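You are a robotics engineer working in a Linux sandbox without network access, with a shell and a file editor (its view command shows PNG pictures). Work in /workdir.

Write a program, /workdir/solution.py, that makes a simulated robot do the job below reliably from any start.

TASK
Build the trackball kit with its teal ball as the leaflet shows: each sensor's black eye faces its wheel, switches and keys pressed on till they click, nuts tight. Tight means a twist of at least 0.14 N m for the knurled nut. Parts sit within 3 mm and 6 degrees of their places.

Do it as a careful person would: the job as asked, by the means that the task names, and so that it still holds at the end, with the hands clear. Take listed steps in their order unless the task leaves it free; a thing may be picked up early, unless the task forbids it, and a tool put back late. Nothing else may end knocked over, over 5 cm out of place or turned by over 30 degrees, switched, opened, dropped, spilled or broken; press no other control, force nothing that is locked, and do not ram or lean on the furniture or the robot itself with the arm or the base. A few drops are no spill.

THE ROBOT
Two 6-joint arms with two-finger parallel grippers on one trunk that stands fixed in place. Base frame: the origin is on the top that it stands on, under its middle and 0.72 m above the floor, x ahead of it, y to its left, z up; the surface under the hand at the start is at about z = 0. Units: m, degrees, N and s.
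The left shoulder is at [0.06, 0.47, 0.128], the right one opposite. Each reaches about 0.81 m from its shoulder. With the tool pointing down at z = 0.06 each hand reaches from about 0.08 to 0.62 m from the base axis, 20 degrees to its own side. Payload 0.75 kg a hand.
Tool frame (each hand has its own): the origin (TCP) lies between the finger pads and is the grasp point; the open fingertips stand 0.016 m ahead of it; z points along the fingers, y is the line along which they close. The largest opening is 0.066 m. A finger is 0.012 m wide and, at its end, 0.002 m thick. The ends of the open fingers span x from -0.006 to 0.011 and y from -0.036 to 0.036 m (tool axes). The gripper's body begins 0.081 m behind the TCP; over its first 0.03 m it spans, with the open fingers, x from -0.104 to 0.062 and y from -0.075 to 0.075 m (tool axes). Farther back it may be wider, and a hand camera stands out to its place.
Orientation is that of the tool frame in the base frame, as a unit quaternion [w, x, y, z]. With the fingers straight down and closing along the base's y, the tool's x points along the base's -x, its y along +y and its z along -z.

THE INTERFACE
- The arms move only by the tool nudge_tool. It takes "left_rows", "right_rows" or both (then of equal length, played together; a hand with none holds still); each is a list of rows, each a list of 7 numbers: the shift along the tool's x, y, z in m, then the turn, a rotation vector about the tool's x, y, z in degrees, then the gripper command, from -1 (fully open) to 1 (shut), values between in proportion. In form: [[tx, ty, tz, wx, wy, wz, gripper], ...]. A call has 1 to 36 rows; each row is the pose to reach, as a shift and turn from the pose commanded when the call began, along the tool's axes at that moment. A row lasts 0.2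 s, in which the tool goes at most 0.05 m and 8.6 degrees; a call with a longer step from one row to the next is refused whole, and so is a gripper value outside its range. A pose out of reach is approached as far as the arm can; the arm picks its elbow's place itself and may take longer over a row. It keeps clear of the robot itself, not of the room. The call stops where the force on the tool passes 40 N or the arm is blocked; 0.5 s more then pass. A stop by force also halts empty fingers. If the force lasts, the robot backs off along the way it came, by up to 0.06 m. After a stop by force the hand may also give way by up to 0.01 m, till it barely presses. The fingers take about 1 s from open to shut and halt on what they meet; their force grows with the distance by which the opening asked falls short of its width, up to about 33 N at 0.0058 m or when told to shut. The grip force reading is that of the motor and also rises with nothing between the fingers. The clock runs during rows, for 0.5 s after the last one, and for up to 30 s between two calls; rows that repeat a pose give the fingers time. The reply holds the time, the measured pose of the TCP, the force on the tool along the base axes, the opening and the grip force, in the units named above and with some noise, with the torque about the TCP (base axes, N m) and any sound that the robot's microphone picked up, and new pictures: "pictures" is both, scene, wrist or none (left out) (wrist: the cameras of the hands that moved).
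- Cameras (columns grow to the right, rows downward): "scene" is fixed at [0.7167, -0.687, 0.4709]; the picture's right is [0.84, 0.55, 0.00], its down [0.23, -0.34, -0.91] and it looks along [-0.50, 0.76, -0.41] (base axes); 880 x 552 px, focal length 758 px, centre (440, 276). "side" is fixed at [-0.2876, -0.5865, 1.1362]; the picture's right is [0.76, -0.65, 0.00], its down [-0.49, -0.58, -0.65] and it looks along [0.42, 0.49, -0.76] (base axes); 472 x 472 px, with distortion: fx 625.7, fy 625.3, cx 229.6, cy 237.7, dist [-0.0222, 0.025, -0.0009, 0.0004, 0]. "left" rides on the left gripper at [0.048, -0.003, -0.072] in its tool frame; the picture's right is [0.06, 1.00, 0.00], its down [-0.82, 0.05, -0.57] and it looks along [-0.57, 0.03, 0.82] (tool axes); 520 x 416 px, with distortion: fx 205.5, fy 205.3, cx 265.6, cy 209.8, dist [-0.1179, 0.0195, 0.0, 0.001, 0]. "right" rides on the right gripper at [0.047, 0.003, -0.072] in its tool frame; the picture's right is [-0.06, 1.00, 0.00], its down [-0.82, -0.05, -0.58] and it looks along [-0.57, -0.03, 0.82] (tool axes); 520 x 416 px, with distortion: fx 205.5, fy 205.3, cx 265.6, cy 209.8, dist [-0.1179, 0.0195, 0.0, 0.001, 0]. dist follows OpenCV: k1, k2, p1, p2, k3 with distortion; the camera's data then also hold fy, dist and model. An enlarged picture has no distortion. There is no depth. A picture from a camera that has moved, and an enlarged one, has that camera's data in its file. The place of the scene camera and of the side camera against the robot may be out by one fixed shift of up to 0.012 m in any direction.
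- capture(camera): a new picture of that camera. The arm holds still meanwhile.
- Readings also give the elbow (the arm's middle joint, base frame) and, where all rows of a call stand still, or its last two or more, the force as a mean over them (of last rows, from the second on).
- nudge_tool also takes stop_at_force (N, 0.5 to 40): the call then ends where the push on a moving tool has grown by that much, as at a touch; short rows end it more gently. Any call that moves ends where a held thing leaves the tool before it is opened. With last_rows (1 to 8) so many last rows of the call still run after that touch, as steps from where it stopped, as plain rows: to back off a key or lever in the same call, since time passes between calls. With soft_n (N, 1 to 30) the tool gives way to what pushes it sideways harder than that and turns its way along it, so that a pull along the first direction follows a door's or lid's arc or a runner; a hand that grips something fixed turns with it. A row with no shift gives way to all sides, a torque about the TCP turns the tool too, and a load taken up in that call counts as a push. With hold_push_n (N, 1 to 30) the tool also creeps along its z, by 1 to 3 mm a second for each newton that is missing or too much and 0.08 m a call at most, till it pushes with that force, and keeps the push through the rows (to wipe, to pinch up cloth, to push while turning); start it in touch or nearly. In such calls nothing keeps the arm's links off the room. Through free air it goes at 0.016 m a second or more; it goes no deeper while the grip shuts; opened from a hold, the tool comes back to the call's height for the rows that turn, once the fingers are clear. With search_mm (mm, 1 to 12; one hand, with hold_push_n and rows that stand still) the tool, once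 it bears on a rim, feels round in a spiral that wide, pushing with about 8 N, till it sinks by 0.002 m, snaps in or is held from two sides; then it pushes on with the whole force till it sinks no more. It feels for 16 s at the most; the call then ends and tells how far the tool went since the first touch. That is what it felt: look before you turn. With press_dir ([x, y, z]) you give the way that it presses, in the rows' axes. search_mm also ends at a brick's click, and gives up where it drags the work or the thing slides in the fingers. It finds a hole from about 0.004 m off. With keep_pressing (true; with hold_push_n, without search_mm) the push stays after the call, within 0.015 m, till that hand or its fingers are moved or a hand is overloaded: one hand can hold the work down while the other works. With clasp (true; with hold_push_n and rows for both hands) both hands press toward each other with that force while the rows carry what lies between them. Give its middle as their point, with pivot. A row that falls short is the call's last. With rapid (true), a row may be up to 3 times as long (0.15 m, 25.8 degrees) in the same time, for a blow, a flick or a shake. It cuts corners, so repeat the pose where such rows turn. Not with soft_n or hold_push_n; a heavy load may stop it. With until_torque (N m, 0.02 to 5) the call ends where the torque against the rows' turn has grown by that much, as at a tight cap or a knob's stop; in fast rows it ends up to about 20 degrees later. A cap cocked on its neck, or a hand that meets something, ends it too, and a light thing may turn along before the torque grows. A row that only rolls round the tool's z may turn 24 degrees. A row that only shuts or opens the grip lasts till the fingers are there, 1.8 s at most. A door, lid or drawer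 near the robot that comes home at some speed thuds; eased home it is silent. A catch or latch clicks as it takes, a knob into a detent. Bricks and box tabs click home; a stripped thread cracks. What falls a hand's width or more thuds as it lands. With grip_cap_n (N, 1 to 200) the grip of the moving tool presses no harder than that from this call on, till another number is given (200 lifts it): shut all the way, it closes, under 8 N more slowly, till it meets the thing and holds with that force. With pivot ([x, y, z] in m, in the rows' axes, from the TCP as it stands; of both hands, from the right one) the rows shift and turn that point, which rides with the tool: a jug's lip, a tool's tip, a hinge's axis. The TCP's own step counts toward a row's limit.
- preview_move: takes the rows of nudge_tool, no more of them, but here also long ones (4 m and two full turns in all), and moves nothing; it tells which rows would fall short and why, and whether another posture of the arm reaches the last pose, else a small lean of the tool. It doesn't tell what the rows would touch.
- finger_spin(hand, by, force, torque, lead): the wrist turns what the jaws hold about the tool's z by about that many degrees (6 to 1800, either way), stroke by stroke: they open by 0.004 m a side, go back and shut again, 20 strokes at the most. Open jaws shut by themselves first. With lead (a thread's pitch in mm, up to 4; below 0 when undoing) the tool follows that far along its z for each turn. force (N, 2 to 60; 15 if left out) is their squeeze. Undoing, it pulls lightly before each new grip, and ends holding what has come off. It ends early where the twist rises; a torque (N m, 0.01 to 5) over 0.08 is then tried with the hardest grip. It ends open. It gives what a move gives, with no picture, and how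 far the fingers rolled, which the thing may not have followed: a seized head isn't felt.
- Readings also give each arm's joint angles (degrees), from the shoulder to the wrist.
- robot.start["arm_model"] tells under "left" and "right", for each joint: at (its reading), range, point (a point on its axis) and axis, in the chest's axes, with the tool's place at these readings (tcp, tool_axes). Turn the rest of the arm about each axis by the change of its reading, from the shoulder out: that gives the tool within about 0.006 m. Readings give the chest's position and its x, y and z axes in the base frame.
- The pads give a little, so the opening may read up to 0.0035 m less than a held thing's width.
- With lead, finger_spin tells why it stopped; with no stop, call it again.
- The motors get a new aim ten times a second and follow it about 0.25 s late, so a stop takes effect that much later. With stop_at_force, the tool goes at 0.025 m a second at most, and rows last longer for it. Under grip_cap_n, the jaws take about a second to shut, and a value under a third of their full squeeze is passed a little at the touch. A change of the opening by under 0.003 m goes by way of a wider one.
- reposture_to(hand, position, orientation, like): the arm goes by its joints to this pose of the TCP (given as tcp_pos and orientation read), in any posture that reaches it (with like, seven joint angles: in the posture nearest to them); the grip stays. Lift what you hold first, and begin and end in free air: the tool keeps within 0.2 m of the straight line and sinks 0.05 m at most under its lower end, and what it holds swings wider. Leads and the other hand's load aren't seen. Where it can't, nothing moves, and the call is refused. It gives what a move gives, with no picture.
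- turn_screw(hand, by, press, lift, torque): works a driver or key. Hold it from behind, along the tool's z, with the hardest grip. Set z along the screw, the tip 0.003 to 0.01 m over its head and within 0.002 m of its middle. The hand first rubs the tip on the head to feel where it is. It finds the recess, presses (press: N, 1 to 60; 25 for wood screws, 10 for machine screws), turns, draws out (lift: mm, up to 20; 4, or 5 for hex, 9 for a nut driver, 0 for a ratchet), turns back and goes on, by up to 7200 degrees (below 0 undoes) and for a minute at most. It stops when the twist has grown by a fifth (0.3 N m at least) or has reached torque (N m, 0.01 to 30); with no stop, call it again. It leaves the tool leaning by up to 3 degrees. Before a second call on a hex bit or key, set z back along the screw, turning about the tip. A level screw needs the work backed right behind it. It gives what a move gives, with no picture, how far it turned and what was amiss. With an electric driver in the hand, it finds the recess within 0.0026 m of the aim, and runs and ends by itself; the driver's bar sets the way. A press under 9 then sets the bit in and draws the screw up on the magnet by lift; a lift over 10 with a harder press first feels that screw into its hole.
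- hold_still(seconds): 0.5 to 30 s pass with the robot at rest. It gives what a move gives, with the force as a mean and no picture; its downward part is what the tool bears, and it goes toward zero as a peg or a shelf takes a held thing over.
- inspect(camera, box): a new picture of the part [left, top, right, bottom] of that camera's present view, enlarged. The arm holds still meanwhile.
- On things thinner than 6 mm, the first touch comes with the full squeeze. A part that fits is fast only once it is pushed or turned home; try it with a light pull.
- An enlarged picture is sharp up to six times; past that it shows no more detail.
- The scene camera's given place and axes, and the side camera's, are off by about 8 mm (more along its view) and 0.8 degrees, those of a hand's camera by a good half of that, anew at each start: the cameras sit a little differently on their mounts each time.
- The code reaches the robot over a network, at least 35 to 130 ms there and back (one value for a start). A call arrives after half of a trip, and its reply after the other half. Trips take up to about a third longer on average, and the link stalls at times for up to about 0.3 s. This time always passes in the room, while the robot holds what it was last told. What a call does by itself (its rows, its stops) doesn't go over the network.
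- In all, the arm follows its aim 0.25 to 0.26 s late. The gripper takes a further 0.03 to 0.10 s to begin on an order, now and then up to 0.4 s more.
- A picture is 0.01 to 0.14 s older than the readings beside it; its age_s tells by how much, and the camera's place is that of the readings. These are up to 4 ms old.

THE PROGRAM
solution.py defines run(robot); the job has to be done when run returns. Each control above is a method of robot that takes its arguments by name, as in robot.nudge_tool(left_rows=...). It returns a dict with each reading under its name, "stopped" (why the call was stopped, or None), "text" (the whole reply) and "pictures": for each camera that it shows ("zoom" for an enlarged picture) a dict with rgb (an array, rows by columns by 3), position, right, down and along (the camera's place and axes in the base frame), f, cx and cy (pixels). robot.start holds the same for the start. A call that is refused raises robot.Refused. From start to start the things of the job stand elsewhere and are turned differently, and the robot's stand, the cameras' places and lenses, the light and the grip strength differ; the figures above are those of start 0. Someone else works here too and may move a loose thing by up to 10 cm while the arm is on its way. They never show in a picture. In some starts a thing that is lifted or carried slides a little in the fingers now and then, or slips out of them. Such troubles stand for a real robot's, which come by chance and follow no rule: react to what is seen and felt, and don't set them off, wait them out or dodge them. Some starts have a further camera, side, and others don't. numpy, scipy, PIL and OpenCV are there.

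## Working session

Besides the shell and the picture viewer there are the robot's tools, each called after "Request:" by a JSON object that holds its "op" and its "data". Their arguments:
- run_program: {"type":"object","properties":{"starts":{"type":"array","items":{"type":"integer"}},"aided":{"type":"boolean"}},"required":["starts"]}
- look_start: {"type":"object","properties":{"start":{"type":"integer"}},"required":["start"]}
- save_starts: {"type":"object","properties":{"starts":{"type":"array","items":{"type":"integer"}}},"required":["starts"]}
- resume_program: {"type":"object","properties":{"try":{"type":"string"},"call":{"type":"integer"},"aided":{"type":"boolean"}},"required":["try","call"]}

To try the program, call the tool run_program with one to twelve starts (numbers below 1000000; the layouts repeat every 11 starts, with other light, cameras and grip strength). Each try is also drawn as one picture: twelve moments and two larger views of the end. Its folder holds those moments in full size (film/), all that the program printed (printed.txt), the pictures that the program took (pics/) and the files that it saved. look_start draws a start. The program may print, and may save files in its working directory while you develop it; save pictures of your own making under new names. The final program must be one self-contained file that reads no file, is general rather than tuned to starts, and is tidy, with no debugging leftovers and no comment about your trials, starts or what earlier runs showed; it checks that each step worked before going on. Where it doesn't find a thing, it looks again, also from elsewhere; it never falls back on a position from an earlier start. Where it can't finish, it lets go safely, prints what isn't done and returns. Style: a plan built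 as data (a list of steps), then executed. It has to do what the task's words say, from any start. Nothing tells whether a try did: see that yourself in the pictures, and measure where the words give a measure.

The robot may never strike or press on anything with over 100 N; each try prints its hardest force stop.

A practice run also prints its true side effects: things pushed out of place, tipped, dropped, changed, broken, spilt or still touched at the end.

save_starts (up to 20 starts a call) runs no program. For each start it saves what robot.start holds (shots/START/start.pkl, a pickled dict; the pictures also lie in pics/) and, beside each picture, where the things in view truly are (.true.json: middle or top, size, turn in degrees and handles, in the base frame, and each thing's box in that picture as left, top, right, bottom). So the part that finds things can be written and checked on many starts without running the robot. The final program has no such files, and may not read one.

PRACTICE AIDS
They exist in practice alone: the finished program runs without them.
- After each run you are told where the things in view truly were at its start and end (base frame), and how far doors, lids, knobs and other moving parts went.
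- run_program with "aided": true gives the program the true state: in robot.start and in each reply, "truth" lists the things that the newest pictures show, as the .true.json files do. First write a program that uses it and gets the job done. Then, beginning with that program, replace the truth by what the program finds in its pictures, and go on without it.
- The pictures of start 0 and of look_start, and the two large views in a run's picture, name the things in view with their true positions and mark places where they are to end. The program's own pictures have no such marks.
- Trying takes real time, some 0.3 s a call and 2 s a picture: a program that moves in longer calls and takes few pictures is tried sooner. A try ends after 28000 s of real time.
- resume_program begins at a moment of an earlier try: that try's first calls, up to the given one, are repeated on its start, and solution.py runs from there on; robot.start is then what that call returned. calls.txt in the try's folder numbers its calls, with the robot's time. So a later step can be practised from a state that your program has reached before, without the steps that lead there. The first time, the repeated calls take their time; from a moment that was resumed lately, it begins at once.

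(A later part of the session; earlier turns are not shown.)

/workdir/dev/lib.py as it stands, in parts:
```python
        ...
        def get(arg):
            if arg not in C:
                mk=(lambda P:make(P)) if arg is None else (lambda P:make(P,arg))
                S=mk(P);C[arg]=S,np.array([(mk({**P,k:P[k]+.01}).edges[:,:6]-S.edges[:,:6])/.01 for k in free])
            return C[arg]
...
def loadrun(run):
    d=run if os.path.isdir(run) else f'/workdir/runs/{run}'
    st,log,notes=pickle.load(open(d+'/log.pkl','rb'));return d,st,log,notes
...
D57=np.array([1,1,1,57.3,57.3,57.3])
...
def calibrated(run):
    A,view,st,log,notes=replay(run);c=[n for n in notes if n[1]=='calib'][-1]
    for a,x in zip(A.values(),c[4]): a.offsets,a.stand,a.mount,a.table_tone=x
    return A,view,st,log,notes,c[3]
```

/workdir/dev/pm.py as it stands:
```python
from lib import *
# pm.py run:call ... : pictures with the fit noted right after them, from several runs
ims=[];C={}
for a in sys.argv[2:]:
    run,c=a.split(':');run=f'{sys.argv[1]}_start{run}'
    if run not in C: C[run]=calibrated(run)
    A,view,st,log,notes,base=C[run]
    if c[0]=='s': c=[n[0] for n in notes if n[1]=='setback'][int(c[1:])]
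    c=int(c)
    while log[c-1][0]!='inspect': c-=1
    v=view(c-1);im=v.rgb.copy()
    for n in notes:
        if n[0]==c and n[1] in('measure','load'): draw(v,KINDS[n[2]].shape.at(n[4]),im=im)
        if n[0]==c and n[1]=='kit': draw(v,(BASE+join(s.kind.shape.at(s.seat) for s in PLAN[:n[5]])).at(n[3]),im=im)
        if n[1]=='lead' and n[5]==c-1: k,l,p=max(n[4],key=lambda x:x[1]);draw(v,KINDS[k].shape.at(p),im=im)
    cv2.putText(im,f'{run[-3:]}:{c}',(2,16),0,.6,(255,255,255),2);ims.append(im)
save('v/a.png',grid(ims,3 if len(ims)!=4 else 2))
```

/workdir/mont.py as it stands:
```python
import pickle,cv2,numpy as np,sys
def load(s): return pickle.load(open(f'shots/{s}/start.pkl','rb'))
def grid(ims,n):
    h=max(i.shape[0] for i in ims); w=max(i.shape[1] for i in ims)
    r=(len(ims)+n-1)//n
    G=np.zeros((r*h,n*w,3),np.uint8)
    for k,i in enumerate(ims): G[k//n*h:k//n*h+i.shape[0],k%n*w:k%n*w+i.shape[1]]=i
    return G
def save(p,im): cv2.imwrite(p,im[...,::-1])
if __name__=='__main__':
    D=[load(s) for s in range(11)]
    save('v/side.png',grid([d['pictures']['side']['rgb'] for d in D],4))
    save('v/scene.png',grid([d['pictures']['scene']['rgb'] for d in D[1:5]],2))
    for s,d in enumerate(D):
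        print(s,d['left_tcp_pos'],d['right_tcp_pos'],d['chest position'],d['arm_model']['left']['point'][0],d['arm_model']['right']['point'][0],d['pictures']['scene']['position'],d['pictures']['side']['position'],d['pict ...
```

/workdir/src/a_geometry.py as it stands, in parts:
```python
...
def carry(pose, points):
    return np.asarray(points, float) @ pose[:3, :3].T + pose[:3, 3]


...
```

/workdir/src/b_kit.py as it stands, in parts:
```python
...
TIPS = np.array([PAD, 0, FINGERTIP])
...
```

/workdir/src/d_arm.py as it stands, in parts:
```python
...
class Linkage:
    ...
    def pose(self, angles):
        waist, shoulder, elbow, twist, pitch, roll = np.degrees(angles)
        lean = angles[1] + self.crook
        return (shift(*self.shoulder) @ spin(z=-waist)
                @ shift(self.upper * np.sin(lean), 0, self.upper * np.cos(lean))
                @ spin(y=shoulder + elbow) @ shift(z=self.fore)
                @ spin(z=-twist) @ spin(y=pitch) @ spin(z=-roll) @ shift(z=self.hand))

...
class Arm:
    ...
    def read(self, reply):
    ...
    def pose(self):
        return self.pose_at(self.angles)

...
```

View /workdir/runs/024_start243/film.png

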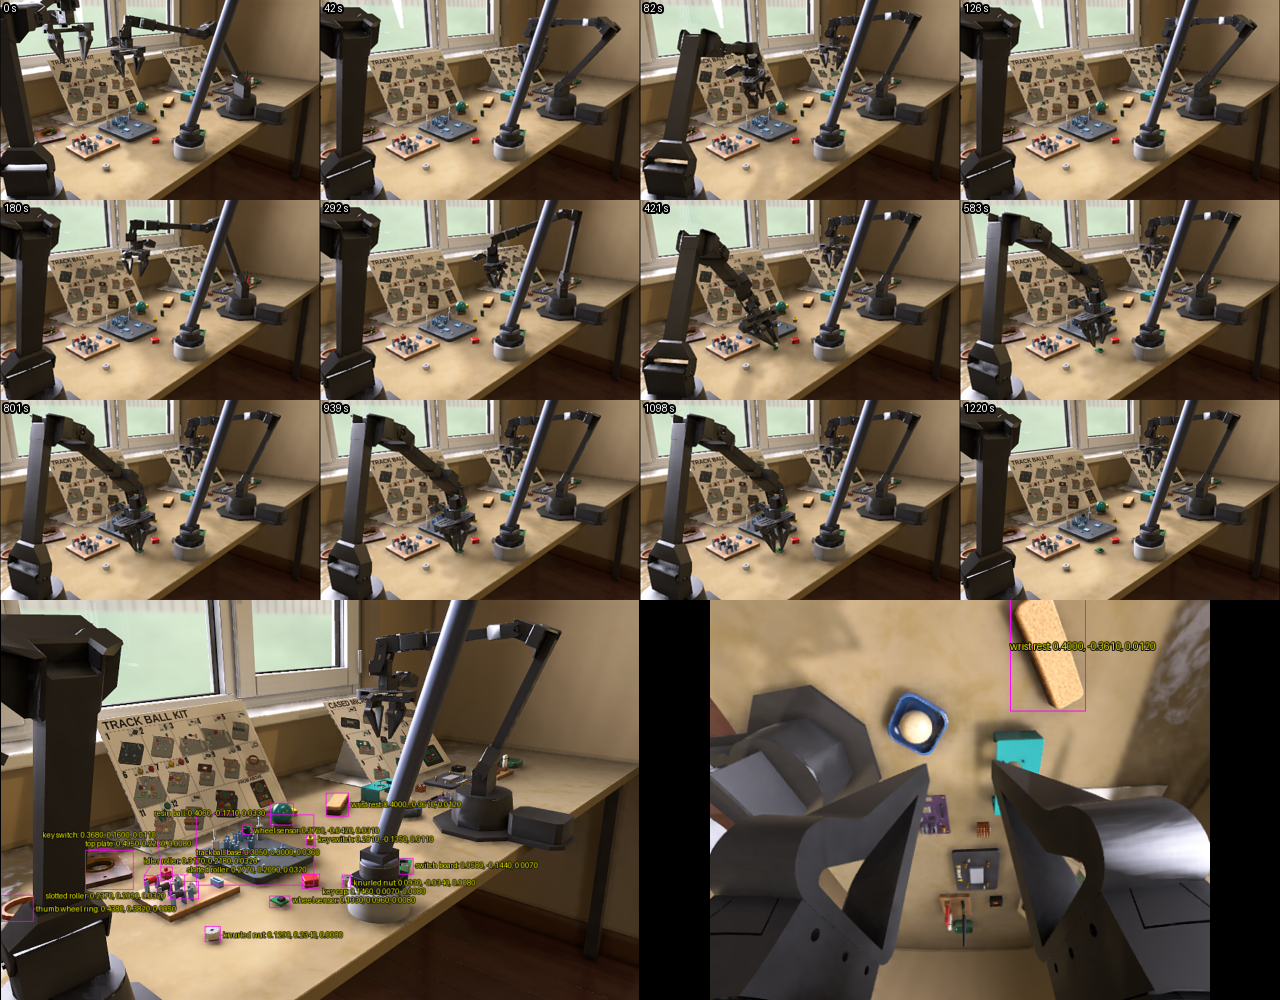

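```bash
cd /workdir/dev; python3 lg.py 024_start243 | sed -n 3,7p; python3 pm.py 024 243:246 243:252 243:259 243:272 243:279 243:286 243:298 243:308 243:315; python3 - <<'E'
from lib import *
d,st,log,notes=loadrun('024_start243')
for n in notes:
    if n[1]=='route' and n[0]<330: print(n[0],n[2:8]);print(n[8]);print(n[9])
E
```

```text
== second sensor left c45 w18 g7.0 7.0 RELAY 151.0 96.0 @240; meas 0.49 z28.0 [-0.1 -0.5 -1.0 0.0 0.4 -0.5] @246; meas 0.47 z27.9 [-0.6 -0.1 -0.1 -0.1 -0.0 -0.0] @248; meas 0.43 z28.1 [0.1 0.3 0.3 0.0 0.1 -0.0] @252; grasp [-0.1 0.6 -0.7 0.3 -0.1 0.1]; shut 16.8; load 0.80 [0.6 0.0 -0.7 -0.2 0.1 -0.0] @258; sink p0(-0.9 -0.2 5.5); p0(0.2 0.2 2.6); p0(-0.1 0.2 0.3); p2(-0.8 -0.3 0.6); p4(-0.7 -0.3 0.6); 
== second sensor left c24 w18 g7.0 7.0 RELAY 151.0 96.0 @268; meas 0.24 z6.8 [1.6 -0.4 -1.2 0.3 1.3 -0.3] @272; meas 0.33 z7.6 [-0.8 -0.1 0.8 -0.0 -0.2 -0.2] @274; meas 0.34 z7.7 [-0.1 0.1 0.1 -0.0 -0.2 0.2] @279; grasp [0.4 0.4 0.1 0.4 0.7 0.4]; shut 17.0; load 0.78 [-0.3 0.1 -0.3 0.1 -0.8 -0.2] @284; sink p0(0.8 0.2 4.3); p0(0.5 0.4 2.3); p0(0.5 0.0 -0.2); p2(0.2 -0.4 -0.2); p4(-0.0 -0.5 -0.3); 
== second sensor left c3 w18 g7.0 7.0  @295; meas 0.58 z6.8 [5.1 -0.3 7.0 -0.7 -90.2 0.1] @298; 
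== second sensor left c35 w18 g7.0 7.0 RELAY 151.0 96.0 @298; meas 0.75 z6.8 [-0.2 0.2 -0.1 -0.1 0.2 -0.0] @301; meas 0.77 z7.2 [-0.1 0.1 0.4 0.1 -0.0 0.0] @303; meas 0.76 z7.2 [0.2 0.1 0.0 0.1 0.3 -0.0] @308; grasp [-0.0 -0.5 0.5 -0.1 -0.4 0.1]; shut 16.9; load 0.80 [0.5 0.1 0.8 -0.8 0.1 -0.1] @313; sink p0(0.3 -0.5 6.9); p0(0.2 0.2 4.4); p0(0.1 0.1 2.1); p0(0.2 0.0 -0.5); p2(0.3 -0.3 -0.6); p4(0.3 -0.4 -0.7); 
== second sensor left c35 w18 g7.0 7.0 RELAY 151.0 96.0 @324; meas 0.75 z6.6 [-0.1 0.0 -0.2 -0.7 0.0 -0.2] @327; meas 0.77 z7.0 [-0.1 0.2 0.4 0.1 -0.0 0.1] @329; meas 0.76 z7.3 [0.0 0.2 0.2 -0.1 0.4 0.1] @334; grasp [0.3 -0.5 -0.9 0.2 -0.4 0.3]; shut 17.1; load 0.79 [0.3 0.1 -0.7 0.3 0.1 -0.1] @340; sink p0(0.3 -0.3 7.3); p0(0.0 -0.5 4.9); p0(0.0 -0.1 2.6); p0(0.1 -0.2 0.3); p2(-0.1 0.2 -0.4); p4(0.1 -0.3 -0.7); 
194 ('first sensor', 'right', np.float64(3.222935842690256), np.int64(18), (np.float64(7.0), np.float64(7.0)), True)
[[ 1.  -0.  -0.  -3. ]
 [-0.  -1.   0.   0. ]
 [-0.   0.  -1.  34.5]
 [ 0.   0.   0.   1. ]]
[[ -0.01   1.     0.   379.21]
 [ -1.    -0.01   0.   -44.13]
 [  0.     0.     1.    15.8 ]
 [  0.     0.     0.     1.  ]]
240 ('second sensor', 'left', np.float64(44.958552290788205), np.int64(18), (np.float64(7.0), np.float64(7.0)), False)
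[[  0.71   0.     0.71 -11.31]
 [  0.     1.     0.     0.  ]
 [ -0.71   0.     0.71   0.93]
 [  0.     0.     0.     1.  ]]
[[ -0.    -0.    -1.   151.  ]
 [  0.    -1.     0.    96.  ]
 [ -1.     0.     0.     7.45]
 [  0.     0.     0.     1.  ]]
268 ('second sensor', 'left', np.float64(23.748731895200432), np.int64(18), (np.float64(7.0), np.float64(7.0)), False)
[[  0.71  -0.     0.71 -11.31]
 [ -0.    -1.    -0.     0.  ]
 [  0.71   0.    -0.71  28.57]
 [  0.     0.     0.     1.  ]]
[[ -1.  -0.   0. 151.]
 [  0.  -1.   0.  96.]
 [  0.   0.   1.   0.]
 [  0.   0.   0.   1.]]
295 ('second sensor', 'left', np.float64(3.0459349869378416), np.int64(18), (np.float64(7.0), np.float64(7.0)), True)
[[ 1.  -0.  -0.  -3. ]
 [-0.  -1.   0.   0. ]
 [-0.   0.  -1.  34.5]
 [ 0.   0.   0.   1. ]]
[[ -1.    -0.01   0.   313.72]
 [  0.01  -1.     0.    23.21]
 [  0.     0.     1.    15.8 ]
 [  0.     0.     0.     1.  ]]
298 ('second sensor', 'left', np.float64(35.11146175600468), np.int64(18), (np.float64(7.0), np.float64(7.0)), False)
[[  0.  -0.   1. -13.]
 [ -0.  -1.  -0.   0.]
 [  1.   0.  -0.   5.]
 [  0.   0.   0.   1.]]
[[ -0.    -0.    -1.   151.  ]
 [  0.    -1.     0.    96.  ]
 [ -1.     0.     0.     7.45]
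 [  0.     0.     0.     1.  ]]
324 ('second sensor', 'left', np.float64(35.132621174363585), np.int64(18), (np.float64(7.0), np.float64(7.0)), False)
[[  0.  -0.   1. -13.]
 [ -0.  -1.  -0.   0.]
 [  1.   0.  -0.   5.]
 [  0.   0.   0.   1.]]
[[ -0.    -0.    -1.   151.  ]
 [  0.    -1.     0.    96.  ]
 [ -1.     0.     0.     7.45]
 [  0.     0.     0.     1.  ]]
```

View /workdir/dev/v/a.png

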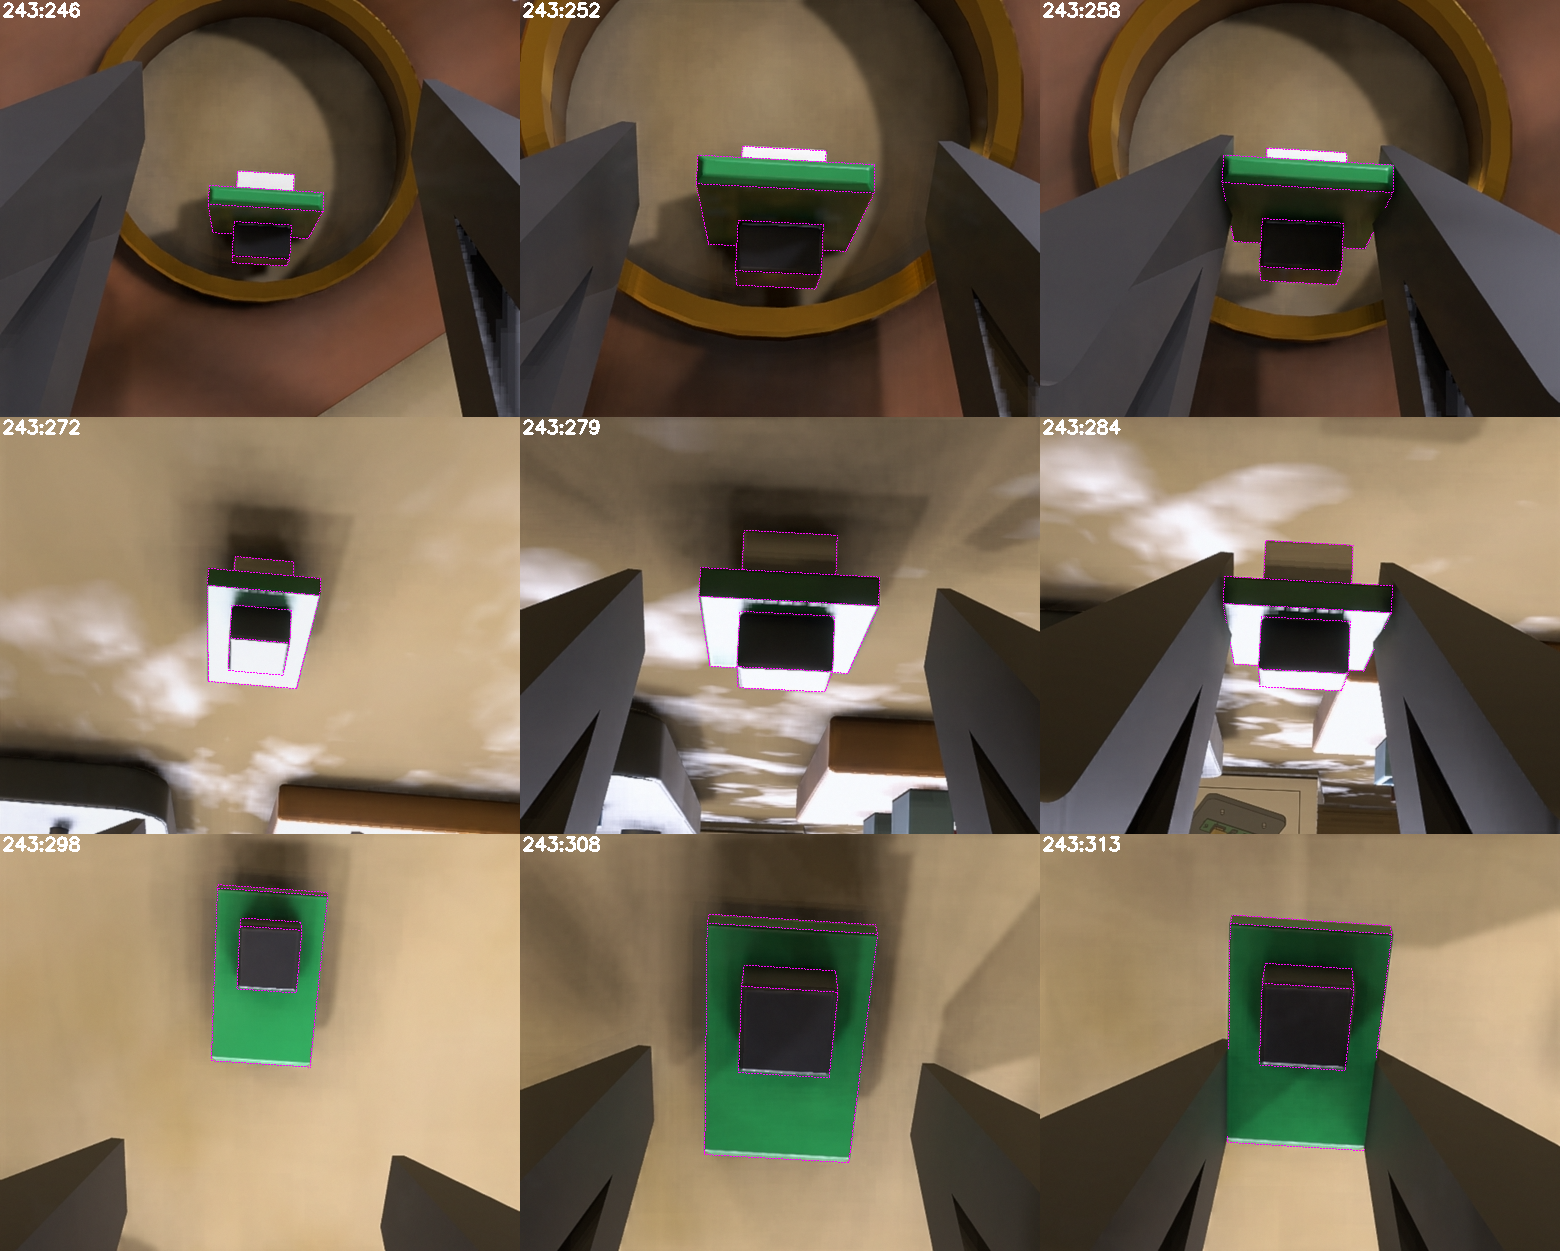

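```bash
cd /workdir/dev; python3 - <<'E'
from lib import *
A,view,st,log,notes,base=calibrated('024_start243')
for n in notes:
    if n[1]=='sink' and 284<n[0]<296: print(n[0],n[2],n[3]*D57)
a=A['left']
for i in range(284,298):
    if log[i][0]=='nudge_tool':
        a.read(log[i][2]);print(i,len(log[i][1].get('left_rows',[])),carry(a.pose,TIPS),a.pose[:3,2],round(a.width,1),log[i][2]['left_force'],log[i][2].get('heard'))
import glob
for r in sorted(glob.glob('/workdir/runs/0[12]*')):
    try: d,st,log,notes=loadrun(r)
    except Exception: continue
    R=[n for n in notes if n[1]=='route' and len(n)>9 and not n[7]]
    if R and '243' not in r: print(r[-12:],[(n[0],n[2],n[3],int(np.degrees(np.arccos(-(n[9]@n[8])[2,2]-1e-9))),round(n[9][2,2],1)) for n in R][:6])
E
```

```text
288 0.0 [ 0.76  0.23  4.26  0.06 -0.16 -0.09]
289 0.0 [ 0.51  0.4   2.27  0.16 -0.06 -0.14]
290 0.0 [ 0.52  0.01 -0.24  0.17 -0.06 -0.13]
291 2.0 [ 0.16 -0.41 -0.21 -0.04  0.09 -0.05]
292 4.0 [-0.   -0.45 -0.29  0.02  0.19 -0.2 ]
284 18 [198.11 101.52  64.3 ] [ 0.17  0.33 -0.93] 17.0 [-3.0, 9.3, -1.3] None
285 18 [148.27  96.53  40.34] [-0.72 -0.   -0.7 ] 17.0 [-0.6, 1.3, -1.0] None
286 4 [148.98  96.83  26.68] [-0.72  0.01 -0.7 ] 17.0 [1.4, -1.3, -2.6] None
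287 1 [149.42  96.17  23.65] [-0.71  0.   -0.7 ] 17.0 [-1.0, 1.7, 2.7] None
288 1 [149.21  96.3   21.67] [-0.72  0.   -0.7 ] 17.0 [1.4, -0.6, 3.3] None
289 1 [149.22  95.91  19.16] [-0.72  0.   -0.7 ] 17.0 [-0.1, -1.0, 3.5] None
290 1 [148.91  95.55  19.2 ] [-0.72  0.   -0.7 ] 17.0 [0.3, 0.0, 5.8] None
291 1 [148.78  95.5   19.12] [-0.72  0.   -0.69] 17.0 [-0.6, -0.5, 10.1] None
292 1 [148.78  95.51  19.22] [-0.72  0.   -0.69] 17.0 [1.6, -2.1, -0.6] None
293 1 [148.79  95.49  19.22] [-0.72  0.   -0.69] 32.1 [1.3, -1.7, -1.9] None
294 6 [148.47  95.75  35.86] [-0.71  0.   -0.71] 32.1 [0.7, -1.5, -2.8] None
295 1 [148.57  95.75  35.86] [-0.71  0.   -0.71] 32.1 [0.3, -1.7, -2.6] None
296 15 [150.58  94.86  65.91] [-0.01 -0.   -1.  ] 32.1 [-1.0, -0.4, -1.6] None
018_start100 [(213, 'second sensor', 'left', 45, np.float64(0.0)), (242, 'second sensor', 'left', 45, np.float64(1.0)), (382, 'second sensor', 'left', 45, np.float64(1.0)), (918, 'second nut', 'left', 0, np.float64(1.0))]
018_start101 [(646, 'second nut', 'left', 0, np.float64(1.0))]
019_start101 [(294, 'second nut', 'left', 0, np.float64(1.0))]
019_start104 [(365, 'second nut', 'left', 0, np.float64(0.0)), (368, 'second nut', 'left', 45, np.float64(1.0))]
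019_start107 [(491, 'second nut', 'left', 0, np.float64(1.0))]
022_start220 [(780, 'second nut', 'left', 0, np.float64(1.0))]
022_start221 [(244, 'second sensor', 'left', 45, np.float64(0.0)), (273, 'second sensor', 'left', 45, np.float64(1.0))]
022_start222 [(302, 'second roller', 'left', 3, np.float64(1.0)), (306, 'second roller', 'left', 3, np.float64(1.0)), (440, 'second roller', 'left', 3, np.float64(1.0))]
022_start225 [(820, 'second nut', 'left', 0, np.float64(1.0)), (1072, 'wrist rest', 'right', 0, np.float64(1.0))]
022_start226 [(413, 'red switch', 'right', 30, np.float64(1.0))]
022_start227 [(800, 'second nut', 'left', 15, np.float64(1.0))]
022_start228 [(646, 'idler', 'left', 0, np.float64(1.0)), (967, 'yellow switch', 'right', 30, np.float64(1.0)), (1187, 'first nut', 'left', 0, np.float64(1.0)), (1210, 'first nut', 'left', 0, np.float64(1.0)), (1381, 'second nut', 'left', 0, np.float64(1.0)), (1561, 'ring', 'left', 0, np.float64(1.0))]
022_start229 [(556, 'yellow key', 'right', 0, np.float64(1.0)), (853, 'second nut', 'left', 15, np.float64(1.0)), (1134, 'wrist rest', 'right', 0, np.float64(1.0))]
022_start230 [(785, 'second nut', 'right', 15, np.float64(0.0)), (862, 'second nut', 'right', 30, np.float64(1.0))]
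023_start232 [(237, 'first sensor', 'right', 45, np.float64(1.0))]
024_start244 [(1215, 'second nut', 'left', 0, np.float64(1.0))]
024_start247 [(1026, 'second nut', 'left', 0, np.float64(1.0)), (1368, 'wrist rest', 'right', 0, np.float64(1.0))]
024_start248 [(439, 'red switch', 'right', 30, np.float64(1.0))]
024_start249 [(852, 'second nut', 'left', 15, np.float64(1.0))]
024_start250 [(856, 'second nut', 'left', 0, np.float64(1.0))]
024_start251 [(601, 'yellow key', 'right', 0, np.float64(1.0)), (874, 'second nut', 'left', 15, np.float64(1.0)), (1124, 'wrist rest', 'right', 0, np.float64(1.0)), (1145, 'wrist rest', 'right', 0, np.float64(1.0))]
024_start252 [(854, 'second nut', 'right', 30, np.float64(1.0))]
```

```bash
cd /workdir; ls runs | sed 's/_start.*//' | uniq -c | tr '\n' ' '; for r in 019_start101 020_start* 021_start*; do f=$(ls -d runs/$r | head -1); echo "== $f"; sed -n '/^import pickle/,$p' $f/solution.py | sed -n '22,80p' | cut -c1-220; done; cat dev/mk.sh dev/ed.py
```

```text
      1 002       1 004       1 005       1 006       2 007       4 008       3 009       3 010      11 011       2 012       2 013       2 014       2 015       2 016       3 017       6 018       3 019       1 020       1 021      11 022      11 023      11 024 == runs/019_start101
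        st={k:(v if k!='pictures' else {c:{a:b for a,b in p.items() if a!='rgb'} for c,p in v.items()}) for k,v in robot.start.items()}
        import resource;REC.note('cpu',round(time.process_time()-t0),resource.getrusage(0).ru_maxrss//1024)
        pickle.dump((st,REC.log,REC.notes),open('log.pkl','wb'))
== runs/020_start107

import pickle, time, traceback
class Recorder:
    def __init__(s,robot): s._r=robot; s.start=robot.start; s.Refused=robot.Refused; s.log=[]; s.notes=[]
    def __getattr__(s,name):
        def call(**kw):
            r=getattr(s._r,name)(**kw)
            s.log.append((name,kw,{k:(v if k!='pictures' else {c:{a:b for a,b in p.items() if a!='rgb'} for c,p in v.items()}) for k,v in r.items()}))
            return r
        return call
    def note(s,*a): s.notes.append((len(s.log),)+a)
def NOTE(*a): REC.note(*a)
_vi=View.__init__
def _vinit(s,*a): _vi(s,*a);s.call=len(REC.log)-1
View.__init__=_vinit
_run=run
def run(robot):
    global REC
    REC=Recorder(robot);t0=time.process_time()
    try: _run(REC)
    except Exception: print(traceback.format_exc()[-700:])
    finally:
        st={k:(v if k!='pictures' else {c:{a:b for a,b in p.items() if a!='rgb'} for c,p in v.items()}) for k,v in robot.start.items()}
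        import resource;REC.note('cpu',round(time.process_time()-t0),resource.getrusage(0).ru_maxrss//1024)
        pickle.dump((st,REC.log,REC.notes),open('log.pkl','wb'))
== runs/021_start107
        a.relax();a.set_opening(30);a.roll(np.degrees(a.angles[5])-135);show('back')
        for k in range(2):
            B.measure(nut,spread(2,2,1.5,.5,.5,5));print('nut',nut.quality,carry(inverse(a.pose),nut.pose[:3,3]).round(1))
            if k: break
            a.drive([shift(*nut.pose[:3,3])@spin(z=heading(a.pose@DOWN))@DOWN@shift(z=-FINGERTIP-3)],rest=True);show('placed')
        a.set_opening(0);show('shut');a.steer(a.pose,1.0,free=False);show('lean')
    regrip()
    a.roll(270,12,until_torque=.1);show('fast',True)
    regrip()
    a.roll(30,1.5,until_torque=.17);show('slow',True)
    for k in range(8):
        d=3
        r=a.play([(0,0,0,0,0,d)]*4,a.angles+a.lead-np.radians([0,0,0,0,0,d]));show(k,True)
        if abs(r[h+'_ft_torque'][2])>.75 or r['stopped']: break


import pickle, time, traceback
class Recorder:
    def __init__(s,robot): s._r=robot; s.start=robot.start; s.Refused=robot.Refused; s.log=[]; s.notes=[]
    def __getattr__(s,name):
        def call(**kw):
            r=getattr(s._r,name)(**kw)
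            s.log.append((name,kw,{k:(v if k!='pictures' else {c:{a:b for a,b in p.items() if a!='rgb'} for c,p in v.items()}) for k,v in r.items()}))
            return r
        return call
    def note(s,*a): s.notes.append((len(s.log),)+a)
def NOTE(*a): REC.note(*a)
_vi=View.__init__
def _vinit(s,*a): _vi(s,*a);s.call=len(REC.log)-1
View.__init__=_vinit
_run=run
def run(robot):
    global REC
    REC=Recorder(robot);t0=time.process_time()
    try: _run(REC)
    except Exception: print(traceback.format_exc()[-700:])
    finally:
        st={k:(v if k!='pictures' else {c:{a:b for a,b in p.items() if a!='rgb'} for c,p in v.items()}) for k,v in robot.start.items()}
        import resource;REC.note('cpu',round(time.process_time()-t0),resource.getrusage(0).ru_maxrss//1024)
        pickle.dump((st,REC.log,REC.notes),open('log.pkl','wb'))
cd /workdir; cat src/*.py "$@" dev/rec.py > solution.py; python solution.py; date
def sub(f,a,b):
    import glob
    f=glob.glob(f'/workdir/src/{f}_*.py')[0] if len(f)==1 else f
    s=open(f).read();assert s.count(a)==1,(f,a,s.count(a));open(f,'w').write(s.replace(a,b))
def cut(f,a,b,new):
    import glob
    f=glob.glob(f'/workdir/src/{f}_*.py')[0] if len(f)==1 else f
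    s=open(f).read();assert s.count(a)==1,(f,a,s.count(a));i=s.index(a);j=s.index(b,i+1) if b else len(s);open(f,'w').write(s[:i]+new+s[j:])
```

```bash
cd /workdir/dev; python3 lg.py 024_start244 nut route,info,setback,kit,seated,shut | cut -c1-3500; echo; python3 lg.py 024_start250 nut route,info,setback,kit,seated,shut | cut -c1-2500
```

```text
== first nut left c3 w22 g7.0 7.0  @651; shut 20.7; kit 0.69 [0.0 -0.8 0.4 0.4 0.1 -0.2]; kit 0.71 [0.1 0.3 -0.0 -0.1 0.0 0.1]; INFO left -0.1 ; kit 0.68 [-0.1 -0.4 0.2 0.1 0.1 -0.1]; SEATED [0.0 -0.3 -0.4 0.5 -0.9 -8.6]; INFO stroke -0.2 -0.0 18.2 w 19.7; INFO to -129.4 0.1 -0.3 17.6 w 19.7; INFO stroke 0.4 0.1 19.8 w 20.7; INFO to -129.1 -0.6 0.0 19.3 w 19.8; INFO stroke 0.3 -0.2 19.6 w 20.6; INFO to -129.4 0.4 0.2 19.1 w 20.6; INFO stroke -0.3 0.3 19.8 w 21.0; INFO to -129.4 -0.3 -0.2 19.1 w 21.0; INFO stroke 1.0 0.4 19.3 w 20.5; INFO to -129.5 0.6 0.3 18.6 w 19.4; INFO stroke -1.8 0.3 19.3 w 20.1; INFO to -129.1 -1.0 -0.2 18.7 w 19.7; INFO stroke 0.6 0.1 18.5 w 21.0; INFO to -129.3 1.0 0.4 17.9 w 21.0; INFO stroke -0.6 -0.2 17.2 w 20.9; INFO to -129.4 0.4 0.7 16.7 w 20.9; INFO stroke 0.6 0.0 17.9 w 19.4; INFO to 21.9 -0.3 -0.2 17.7 w 19.4; INFO wrench 13.0 0.0 19.9 17.9 14.9 15.2 15.9 26.2 13.3 w 20.6 -1.5 1.7 0.0; INFO stroke -1.7 0.7 22.9 w 21.0; INFO to 93.1 -5.8 1.2 22.6 w 18.5; INFO wrench 13.0 0.0 0.9 w 18.0 -0.4 0.0 -0.0; INFO stroke -2.1 1.0 27.9 w 21.0; INFO to 102.8 -3.6 1.0 28.1 w 19.3; INFO wrench 13.0 0.0 16.1 11.1 -13.8 w 0.3 -9.0 -4.1 -0.1; INFO stroke -2.8 0.3 26.8 w 21.0; INFO to 101.6 -13.4 -0.1 27.3 w 0.0; INFO wrench 13.0 0.0 w 0.0 0.0 0.0 0.0; INFO stroke -0.7 0.1 25.7 w 21.0; INFO to 102.7 -1.9 0.3 25.7 w 19.7; INFO wrench 13.0 0.0 15.1 16.0 14.1 14.0 -16.0 w 0.0 -10.6 -4.6 0.6; INFO stroke -9.9 -0.3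 27.3 w 15.0; SETBACK the fingers did not close on the nut @843; INFO follow 0.5 0.5 4.4 -0.3 0.0 0.0 0.0; INFO follow 0.5 0.1 0.1 -0.2 0.0 0.0 0.0; INFO stroke -0.4 0.0 18.3 w 20.9; INFO to 103.5 0.6 0.2 18.7 w 19.5; INFO wrench 11.5 0.0 22.5 21.5 24.6 21.6 18.6 w 20.5 -1.7 -1.1 -0.2; INFO stroke -1.3 0.6 24.8 w 20.9; INFO to 56.4 -8.3 5.2 25.2 w 0.0; INFO wrench 11.5 0.0 w 0.0 0.0 0.0 0.0; INFO stroke -3.1 0.7 29.0 w 20.3; INFO to 112.2 -11.7 0.2 29.6 w 0.3; INFO wrench 11.5 0.0 w 0.3 0.0 0.0 0.0; INFO stroke -1.7 0.3 24.0 w 21.0; INFO to 99.6 -8.4 -0.2 24.2 w 16.7; INFO wrench 11.5 0.0 w 16.7 0.0 0.0 0.0; INFO stroke -1.7 -0.0 26.0 w 21.2; INFO to 61.0 -10.8 5.5 25.9 w 0.0; INFO wrench 11.5 0.0 w 0.0 0.0 0.0 0.0; INFO stroke -2.9 0.7 28.4 w 20.5; INFO to 112.3 -11.3 1.1 30.6 w 0.3; INFO wrench 11.5 0.0 w 0.3 0.0 0.0 0.0; INFO stroke -2.1 0.4 25.5 w 20.7; INFO to 63.6 -10.2 5.4 25.9 w 0.0; INFO wrench 11.5 0.0 w 0.0 0.0 0.0 0.0; INFO stroke -2.6 0.7 29.3 w 20.8; INFO to 112.2 -11.8 -0.5 30.0 w 0.0; INFO wrench 11.5 0.0 w 0.0 0.0 0.0 0.0; INFO stroke -2.5 0.6 28.0 w 20.7; INFO to 107.2 -12.3 0.5 28.8 w 0.0; INFO wrench 11.5 0.0 w 0.0 0.0 0.0 0.0; INFO stroke -1.6 0.6 26.9 w 20.9; INFO to 68.7 -10.6 3.8 27.4 w 0.1; INFO wrench 11.5 0.0 w 0.1 0.0 0.0 0.0; INFO stroke -12.2 -1.4 28.2 w 0.0; SETBACK the fingers did not close on the nut @963; INFO follow 0.5 16.7 5.8 0.2 0.0 -0.0 -0.0; INFO follow 0.6 -0.5 -0.1 -1.0 0.0 0.0 -0.0; INFO stroke -0.6 0.1 19.6 w 21.0; INFO to 97.6 -4.5 0.3 19.3 w 19.6; INFO wrench 11.1 0.0 12.8 17.8 16.8 24.8 15.3 -15.2 w 0.2 -9.4 -4.7 -0.4; INFO stroke -3.4 0.6 27.3 w 20.2; INFO to 109.2 -12.0 0.9 28.0 w 0.2; INFO wrench 11.1 0.0 w 0.2 0.0 0.0 0.0; INFO stroke -1.3 0.2 24.1 w 20.5; INFO to 76.0 -11.5 2.7 24.3 w 0.2; INFO wrench 11.1 0.0 w 0.2 0.0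 0.0 0.0; INFO stroke -1.3 0.8 29.1 w 20.6; INFO to 108.6 -11.3 0.0 29.2 w 0.0; INFO wrench 11.1 0.0 w 0.0 0.0 0.0 0.0; INFO stroke -3.1 0.5 27.4 w 20.5; INFO to 106.1 -13.2 2.2 27.4 w 0.1; INFO wrench 11.1 0.0 w 0.1 0.0 0.0 0.0; INFO stroke -1.6 0.
== second nut left c14 w22 g7.0 7.0 RELAY 158.0 4.0 @1215; shut 20.6; 
== second nut right c3 w22 g7.0 7.0  @1242; shut 20.4; kit 0.71 [-0.5 0.7 -0.1 0.1 0.0 0.0]; kit 0.72 [0.3 0.1 0.1 0.0 -0.0 -0.0]; INFO left 0.3 ; kit 0.69 [-0.1 -0.1 -0.2 0.0 0.1 0.0]; SEATED [-0.4 -0.5 0.1 -0.1 0.7 -13.5]; INFO stroke 1.0 -0.4 18.0 w 20.4; INFO to -129.4 1.1 0.9 17.5 w 19.5; INFO stroke -1.0 -0.5 19.1 w 20.2; INFO to -129.4 -0.2 0.7 18.4 w 19.9; INFO stroke 0.8 -0.1 18.3 w 20.5; INFO to -129.5 1.4 0.9 17.6 w 20.5; INFO stroke -0.3 -0.2 18.7 w 21.0; INFO to -129.3 0.2 -0.2 18.2 w 21.0; INFO stroke 0.6 0.3 19.4 w 20.5; INFO to -129.6 1.1 0.9 18.8 w 19.6; INFO stroke 0.3 -0.2 17.7 w 20.5; INFO to -129.7 -0.2 0.4 17.3 w 19.6; INFO stroke 0.7 -0.2 19.1 w 20.6; INFO to -129.8 2.2 1.2 18.8 w 20.6; INFO stroke -0.9 -0.4 17.4 w 20.9; INFO to -129.4 -0.1 0.0 16.7 w 20.9; INFO stroke 0.4 -0.2 20.3 w 20.5; INFO to -33.5 -0.5 0.9 20.0 w 19.5; INFO wrench 11.0 0.0 20.0 18.0 23.0 23.0 20.0 21.0 15.0 22.0 w 20.7 -2.3 -0.4 -0.1; INFO stroke -1.0 0.3 21.8 w 20.2; INFO to 123.4 -4.5 0.2 21.7 w 20.1; INFO wrench 11.0 0.0 15.9 18.1 13.2 12.1 16.3 w 19.3 1.0 -1.8 -0.1; INFO stroke -0.3 0.2 24.0 w 20.2; INFO to 126.8 -4.7 -0.5 24.3 w 19.0; INFO wrench 11.0 0.0 16.9 17.8 7.1 7.1 4.0 8.1 w 17.7 0.4 -2.3 -0.1; INFO stroke -0.4 0.6 26.4 w 20.1; INFO to 127.0 -4.2 0.3 26.3 w 19.8; INFO wrench 11.0 0.0 4.1 -8.1 -2.9 w 16.9 3.3 -1.7 0.4; INFO stroke -2.1 -0.0 24.0 w 19.7; INFO to 96.9 -13.7 0.5 24.8 w 0.0; INFO wrench 11.0 0.0 w 0.0 0.0 0.0 0.0; INFO stroke 0.2 0.2 22.8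 w 19.5; INFO to 127.3 -1.8 0.2 22.7 w 19.6; INFO wrench 11.0 0.0 16.0 21.0 15.0 10.1 16.2 12.1 22.1 w 19.6 1.7 -1.8 0.0; kit 0.30 [-9.7 -8.3 -0.1 -0.1 0.4 -2.5]; SETBACK the base is not where it was seen @1457; INFO follow 0.6 -8.1 -12.8 -1.1 0.0 0.0 -0.1; INFO follow 0.6 -0.0 0.1 -1.0 0.0 0.0 0.0; INFO stroke -0.4 0.1 20.0 w 19.5; INFO to 125.2 -1.9 0.1 19.8 w 19.8; INFO wrench 11.0 0.0 17.0 18.9 17.0 15.1 2.9 21.1 23.1 w 20.0 1.8 -1.6 0.2; INFO stroke -2.2 -0.0 23.9 w 19.4; INFO to 123.0 -3.3 0.2 23.8 w 19.8; INFO wrench 11.0 0.0 16.1 19.9 11.2 8.8 22.8 10.2 w 19.2 1.5 -1.6 0.0; kit 0.68 [-0.5 -0.4 -0.4 0.3 -0.1 -0.5]; SEATED [-0.3 -0.7 0.2 -1.0 -0.0 4.0]; 


== first nut left c3 w22 g7.0 7.0  @672; shut 20.1; kit 0.67 [0.5 -0.2 -0.6 -0.3 -0.0 0.1]; kit 0.66 [-0.3 -0.4 0.1 -0.1 0.0 -0.0]; INFO left 0.7 ; kit 0.66 [0.2 0.4 -0.1 0.0 -0.0 0.1]; SEATED [-0.9 -1.0 0.6 -0.7 -0.6 13.8]; INFO stroke -1.7 0.3 17.9 w 19.1; INFO to -129.6 -1.8 -0.2 17.2 w 19.1; INFO stroke 0.1 0.1 19.0 w 20.9; INFO to -129.6 0.2 -0.3 18.3 w 20.3; INFO stroke 0.7 -0.1 19.3 w 20.7; INFO to -129.5 0.4 0.3 18.6 w 20.7; INFO stroke -1.8 -0.1 19.7 w 19.7; INFO to -129.5 -2.1 -0.1 19.2 w 19.5; INFO stroke 0.6 -0.2 19.5 w 20.1; INFO to -129.1 0.1 0.0 18.9 w 19.5; INFO stroke -0.8 0.3 18.0 w 20.3; INFO to -129.6 -0.7 0.0 17.7 w 20.3; INFO stroke 1.5 -0.7 18.3 w 21.0; INFO to -129.4 2.9 1.4 17.9 w 21.0; INFO stroke 0.6 -0.5 17.3 w 19.4; INFO to -129.5 1.2 0.5 16.6 w 19.4; INFO stroke 0.4 0.1 19.1 w 20.4; INFO to 13.4 0.2 0.1 18.8 w 19.9; INFO wrench 10.5 0.0 16.6 20.5 20.6 24.5 23.5 15.5 17.5 13.5 17.5 5.5 8.5 w 20.8 -0.3 -0.1 -0.0; INFO stroke -12.3 -1.5 26.2 w 0.0; SETBACK the fingers did not close on the nut @818; INFO follow 0.5 -1.7 6.3 -1.1 -0.0 0.0 0.0; INFO follow 0.5 -0.0 0.1 -1.5 -0.0 0.0 0.0; INFO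 stroke 0.4 -0.0 18.6 w 20.7; INFO to 101.8 0.1 0.0 18.6 w 19.4; INFO wrench 9.0 0.0 22.9 26.8 30.0 w 19.8 -0.2 -0.2 0.0; kit 0.73 [0.2 -0.5 -0.1 -0.5 -0.1 -0.1]; SEATED [0.3 0.8 -0.4 2.0 0.6 5.3]; 
== second nut left c14 w22 g7.0 7.0 RELAY 132.0 -1.0 @856; shut 20.4; 
== second nut right c3 w22 g7.0 7.0  @888; shut 20.5; kit 0.69 [-0.7 0.9 0.0 -0.5 -0.3 -0.1]; kit 0.68 [0.2 -0.2 0.2 -0.0 0.1 -0.1]; INFO left 0.0 ; kit 0.69 [-0.5 0.2 -0.1 -0.0 0.0 -0.1]; SEATED [0.3 0.5 -0.2 -0.1 2.0 3.2]; INFO stroke -0.1 -0.6 19.8 w 19.5; INFO to -129.5 0.5 -0.0 19.3 w 19.4; INFO stroke -1.9 -0.0 19.7 w 19.5; INFO to -129.3 -1.1 -0.1 19.1 w 19.3; INFO stroke 0.8 -0.3 19.1 w 20.7; INFO to -129.7 1.4 0.5 18.7 w 20.4; INFO stroke 0.5 -0.5 18.6 w 20.8; INFO to -129.3 0.9 0.1 18.1 w 20.8; INFO stroke 0.2 -0.1 19.0 w 20.4; INFO to -129.2 0.1 0.1 18.5 w 19.4; INFO stroke 0.1 -0.2 19.3 w 20.2; INFO to -129.5 -0.0 0.2 18.8 w 19.4; INFO stroke 0.3 -0.7 18.8 w 20.9; INFO to -129.7 1.2 0.0 18.0 w 20.5; INFO stroke -0.8 -0.1 20.4 w 20.7; INFO to -129.4 -0.4 -0.1 19.8 w 20.7; INFO stroke 1.3 -0.3 17.5 w 20.2; INFO to 17.9 0.4 -0.1 17.3 w 19.3; INFO wrench 12.2 0.0 8.7 13.7 9.7 15.7 19.9 23.8 24.6 33.9 w 19.6 0.0 -0.9 -0.0; kit 0.69 [-0.7 -1.0 -0.3 -0.0 -0.3 -0.5]; SEATED [1.8 -0.7 3.9 1.6 0.1 -11.3]; 
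```

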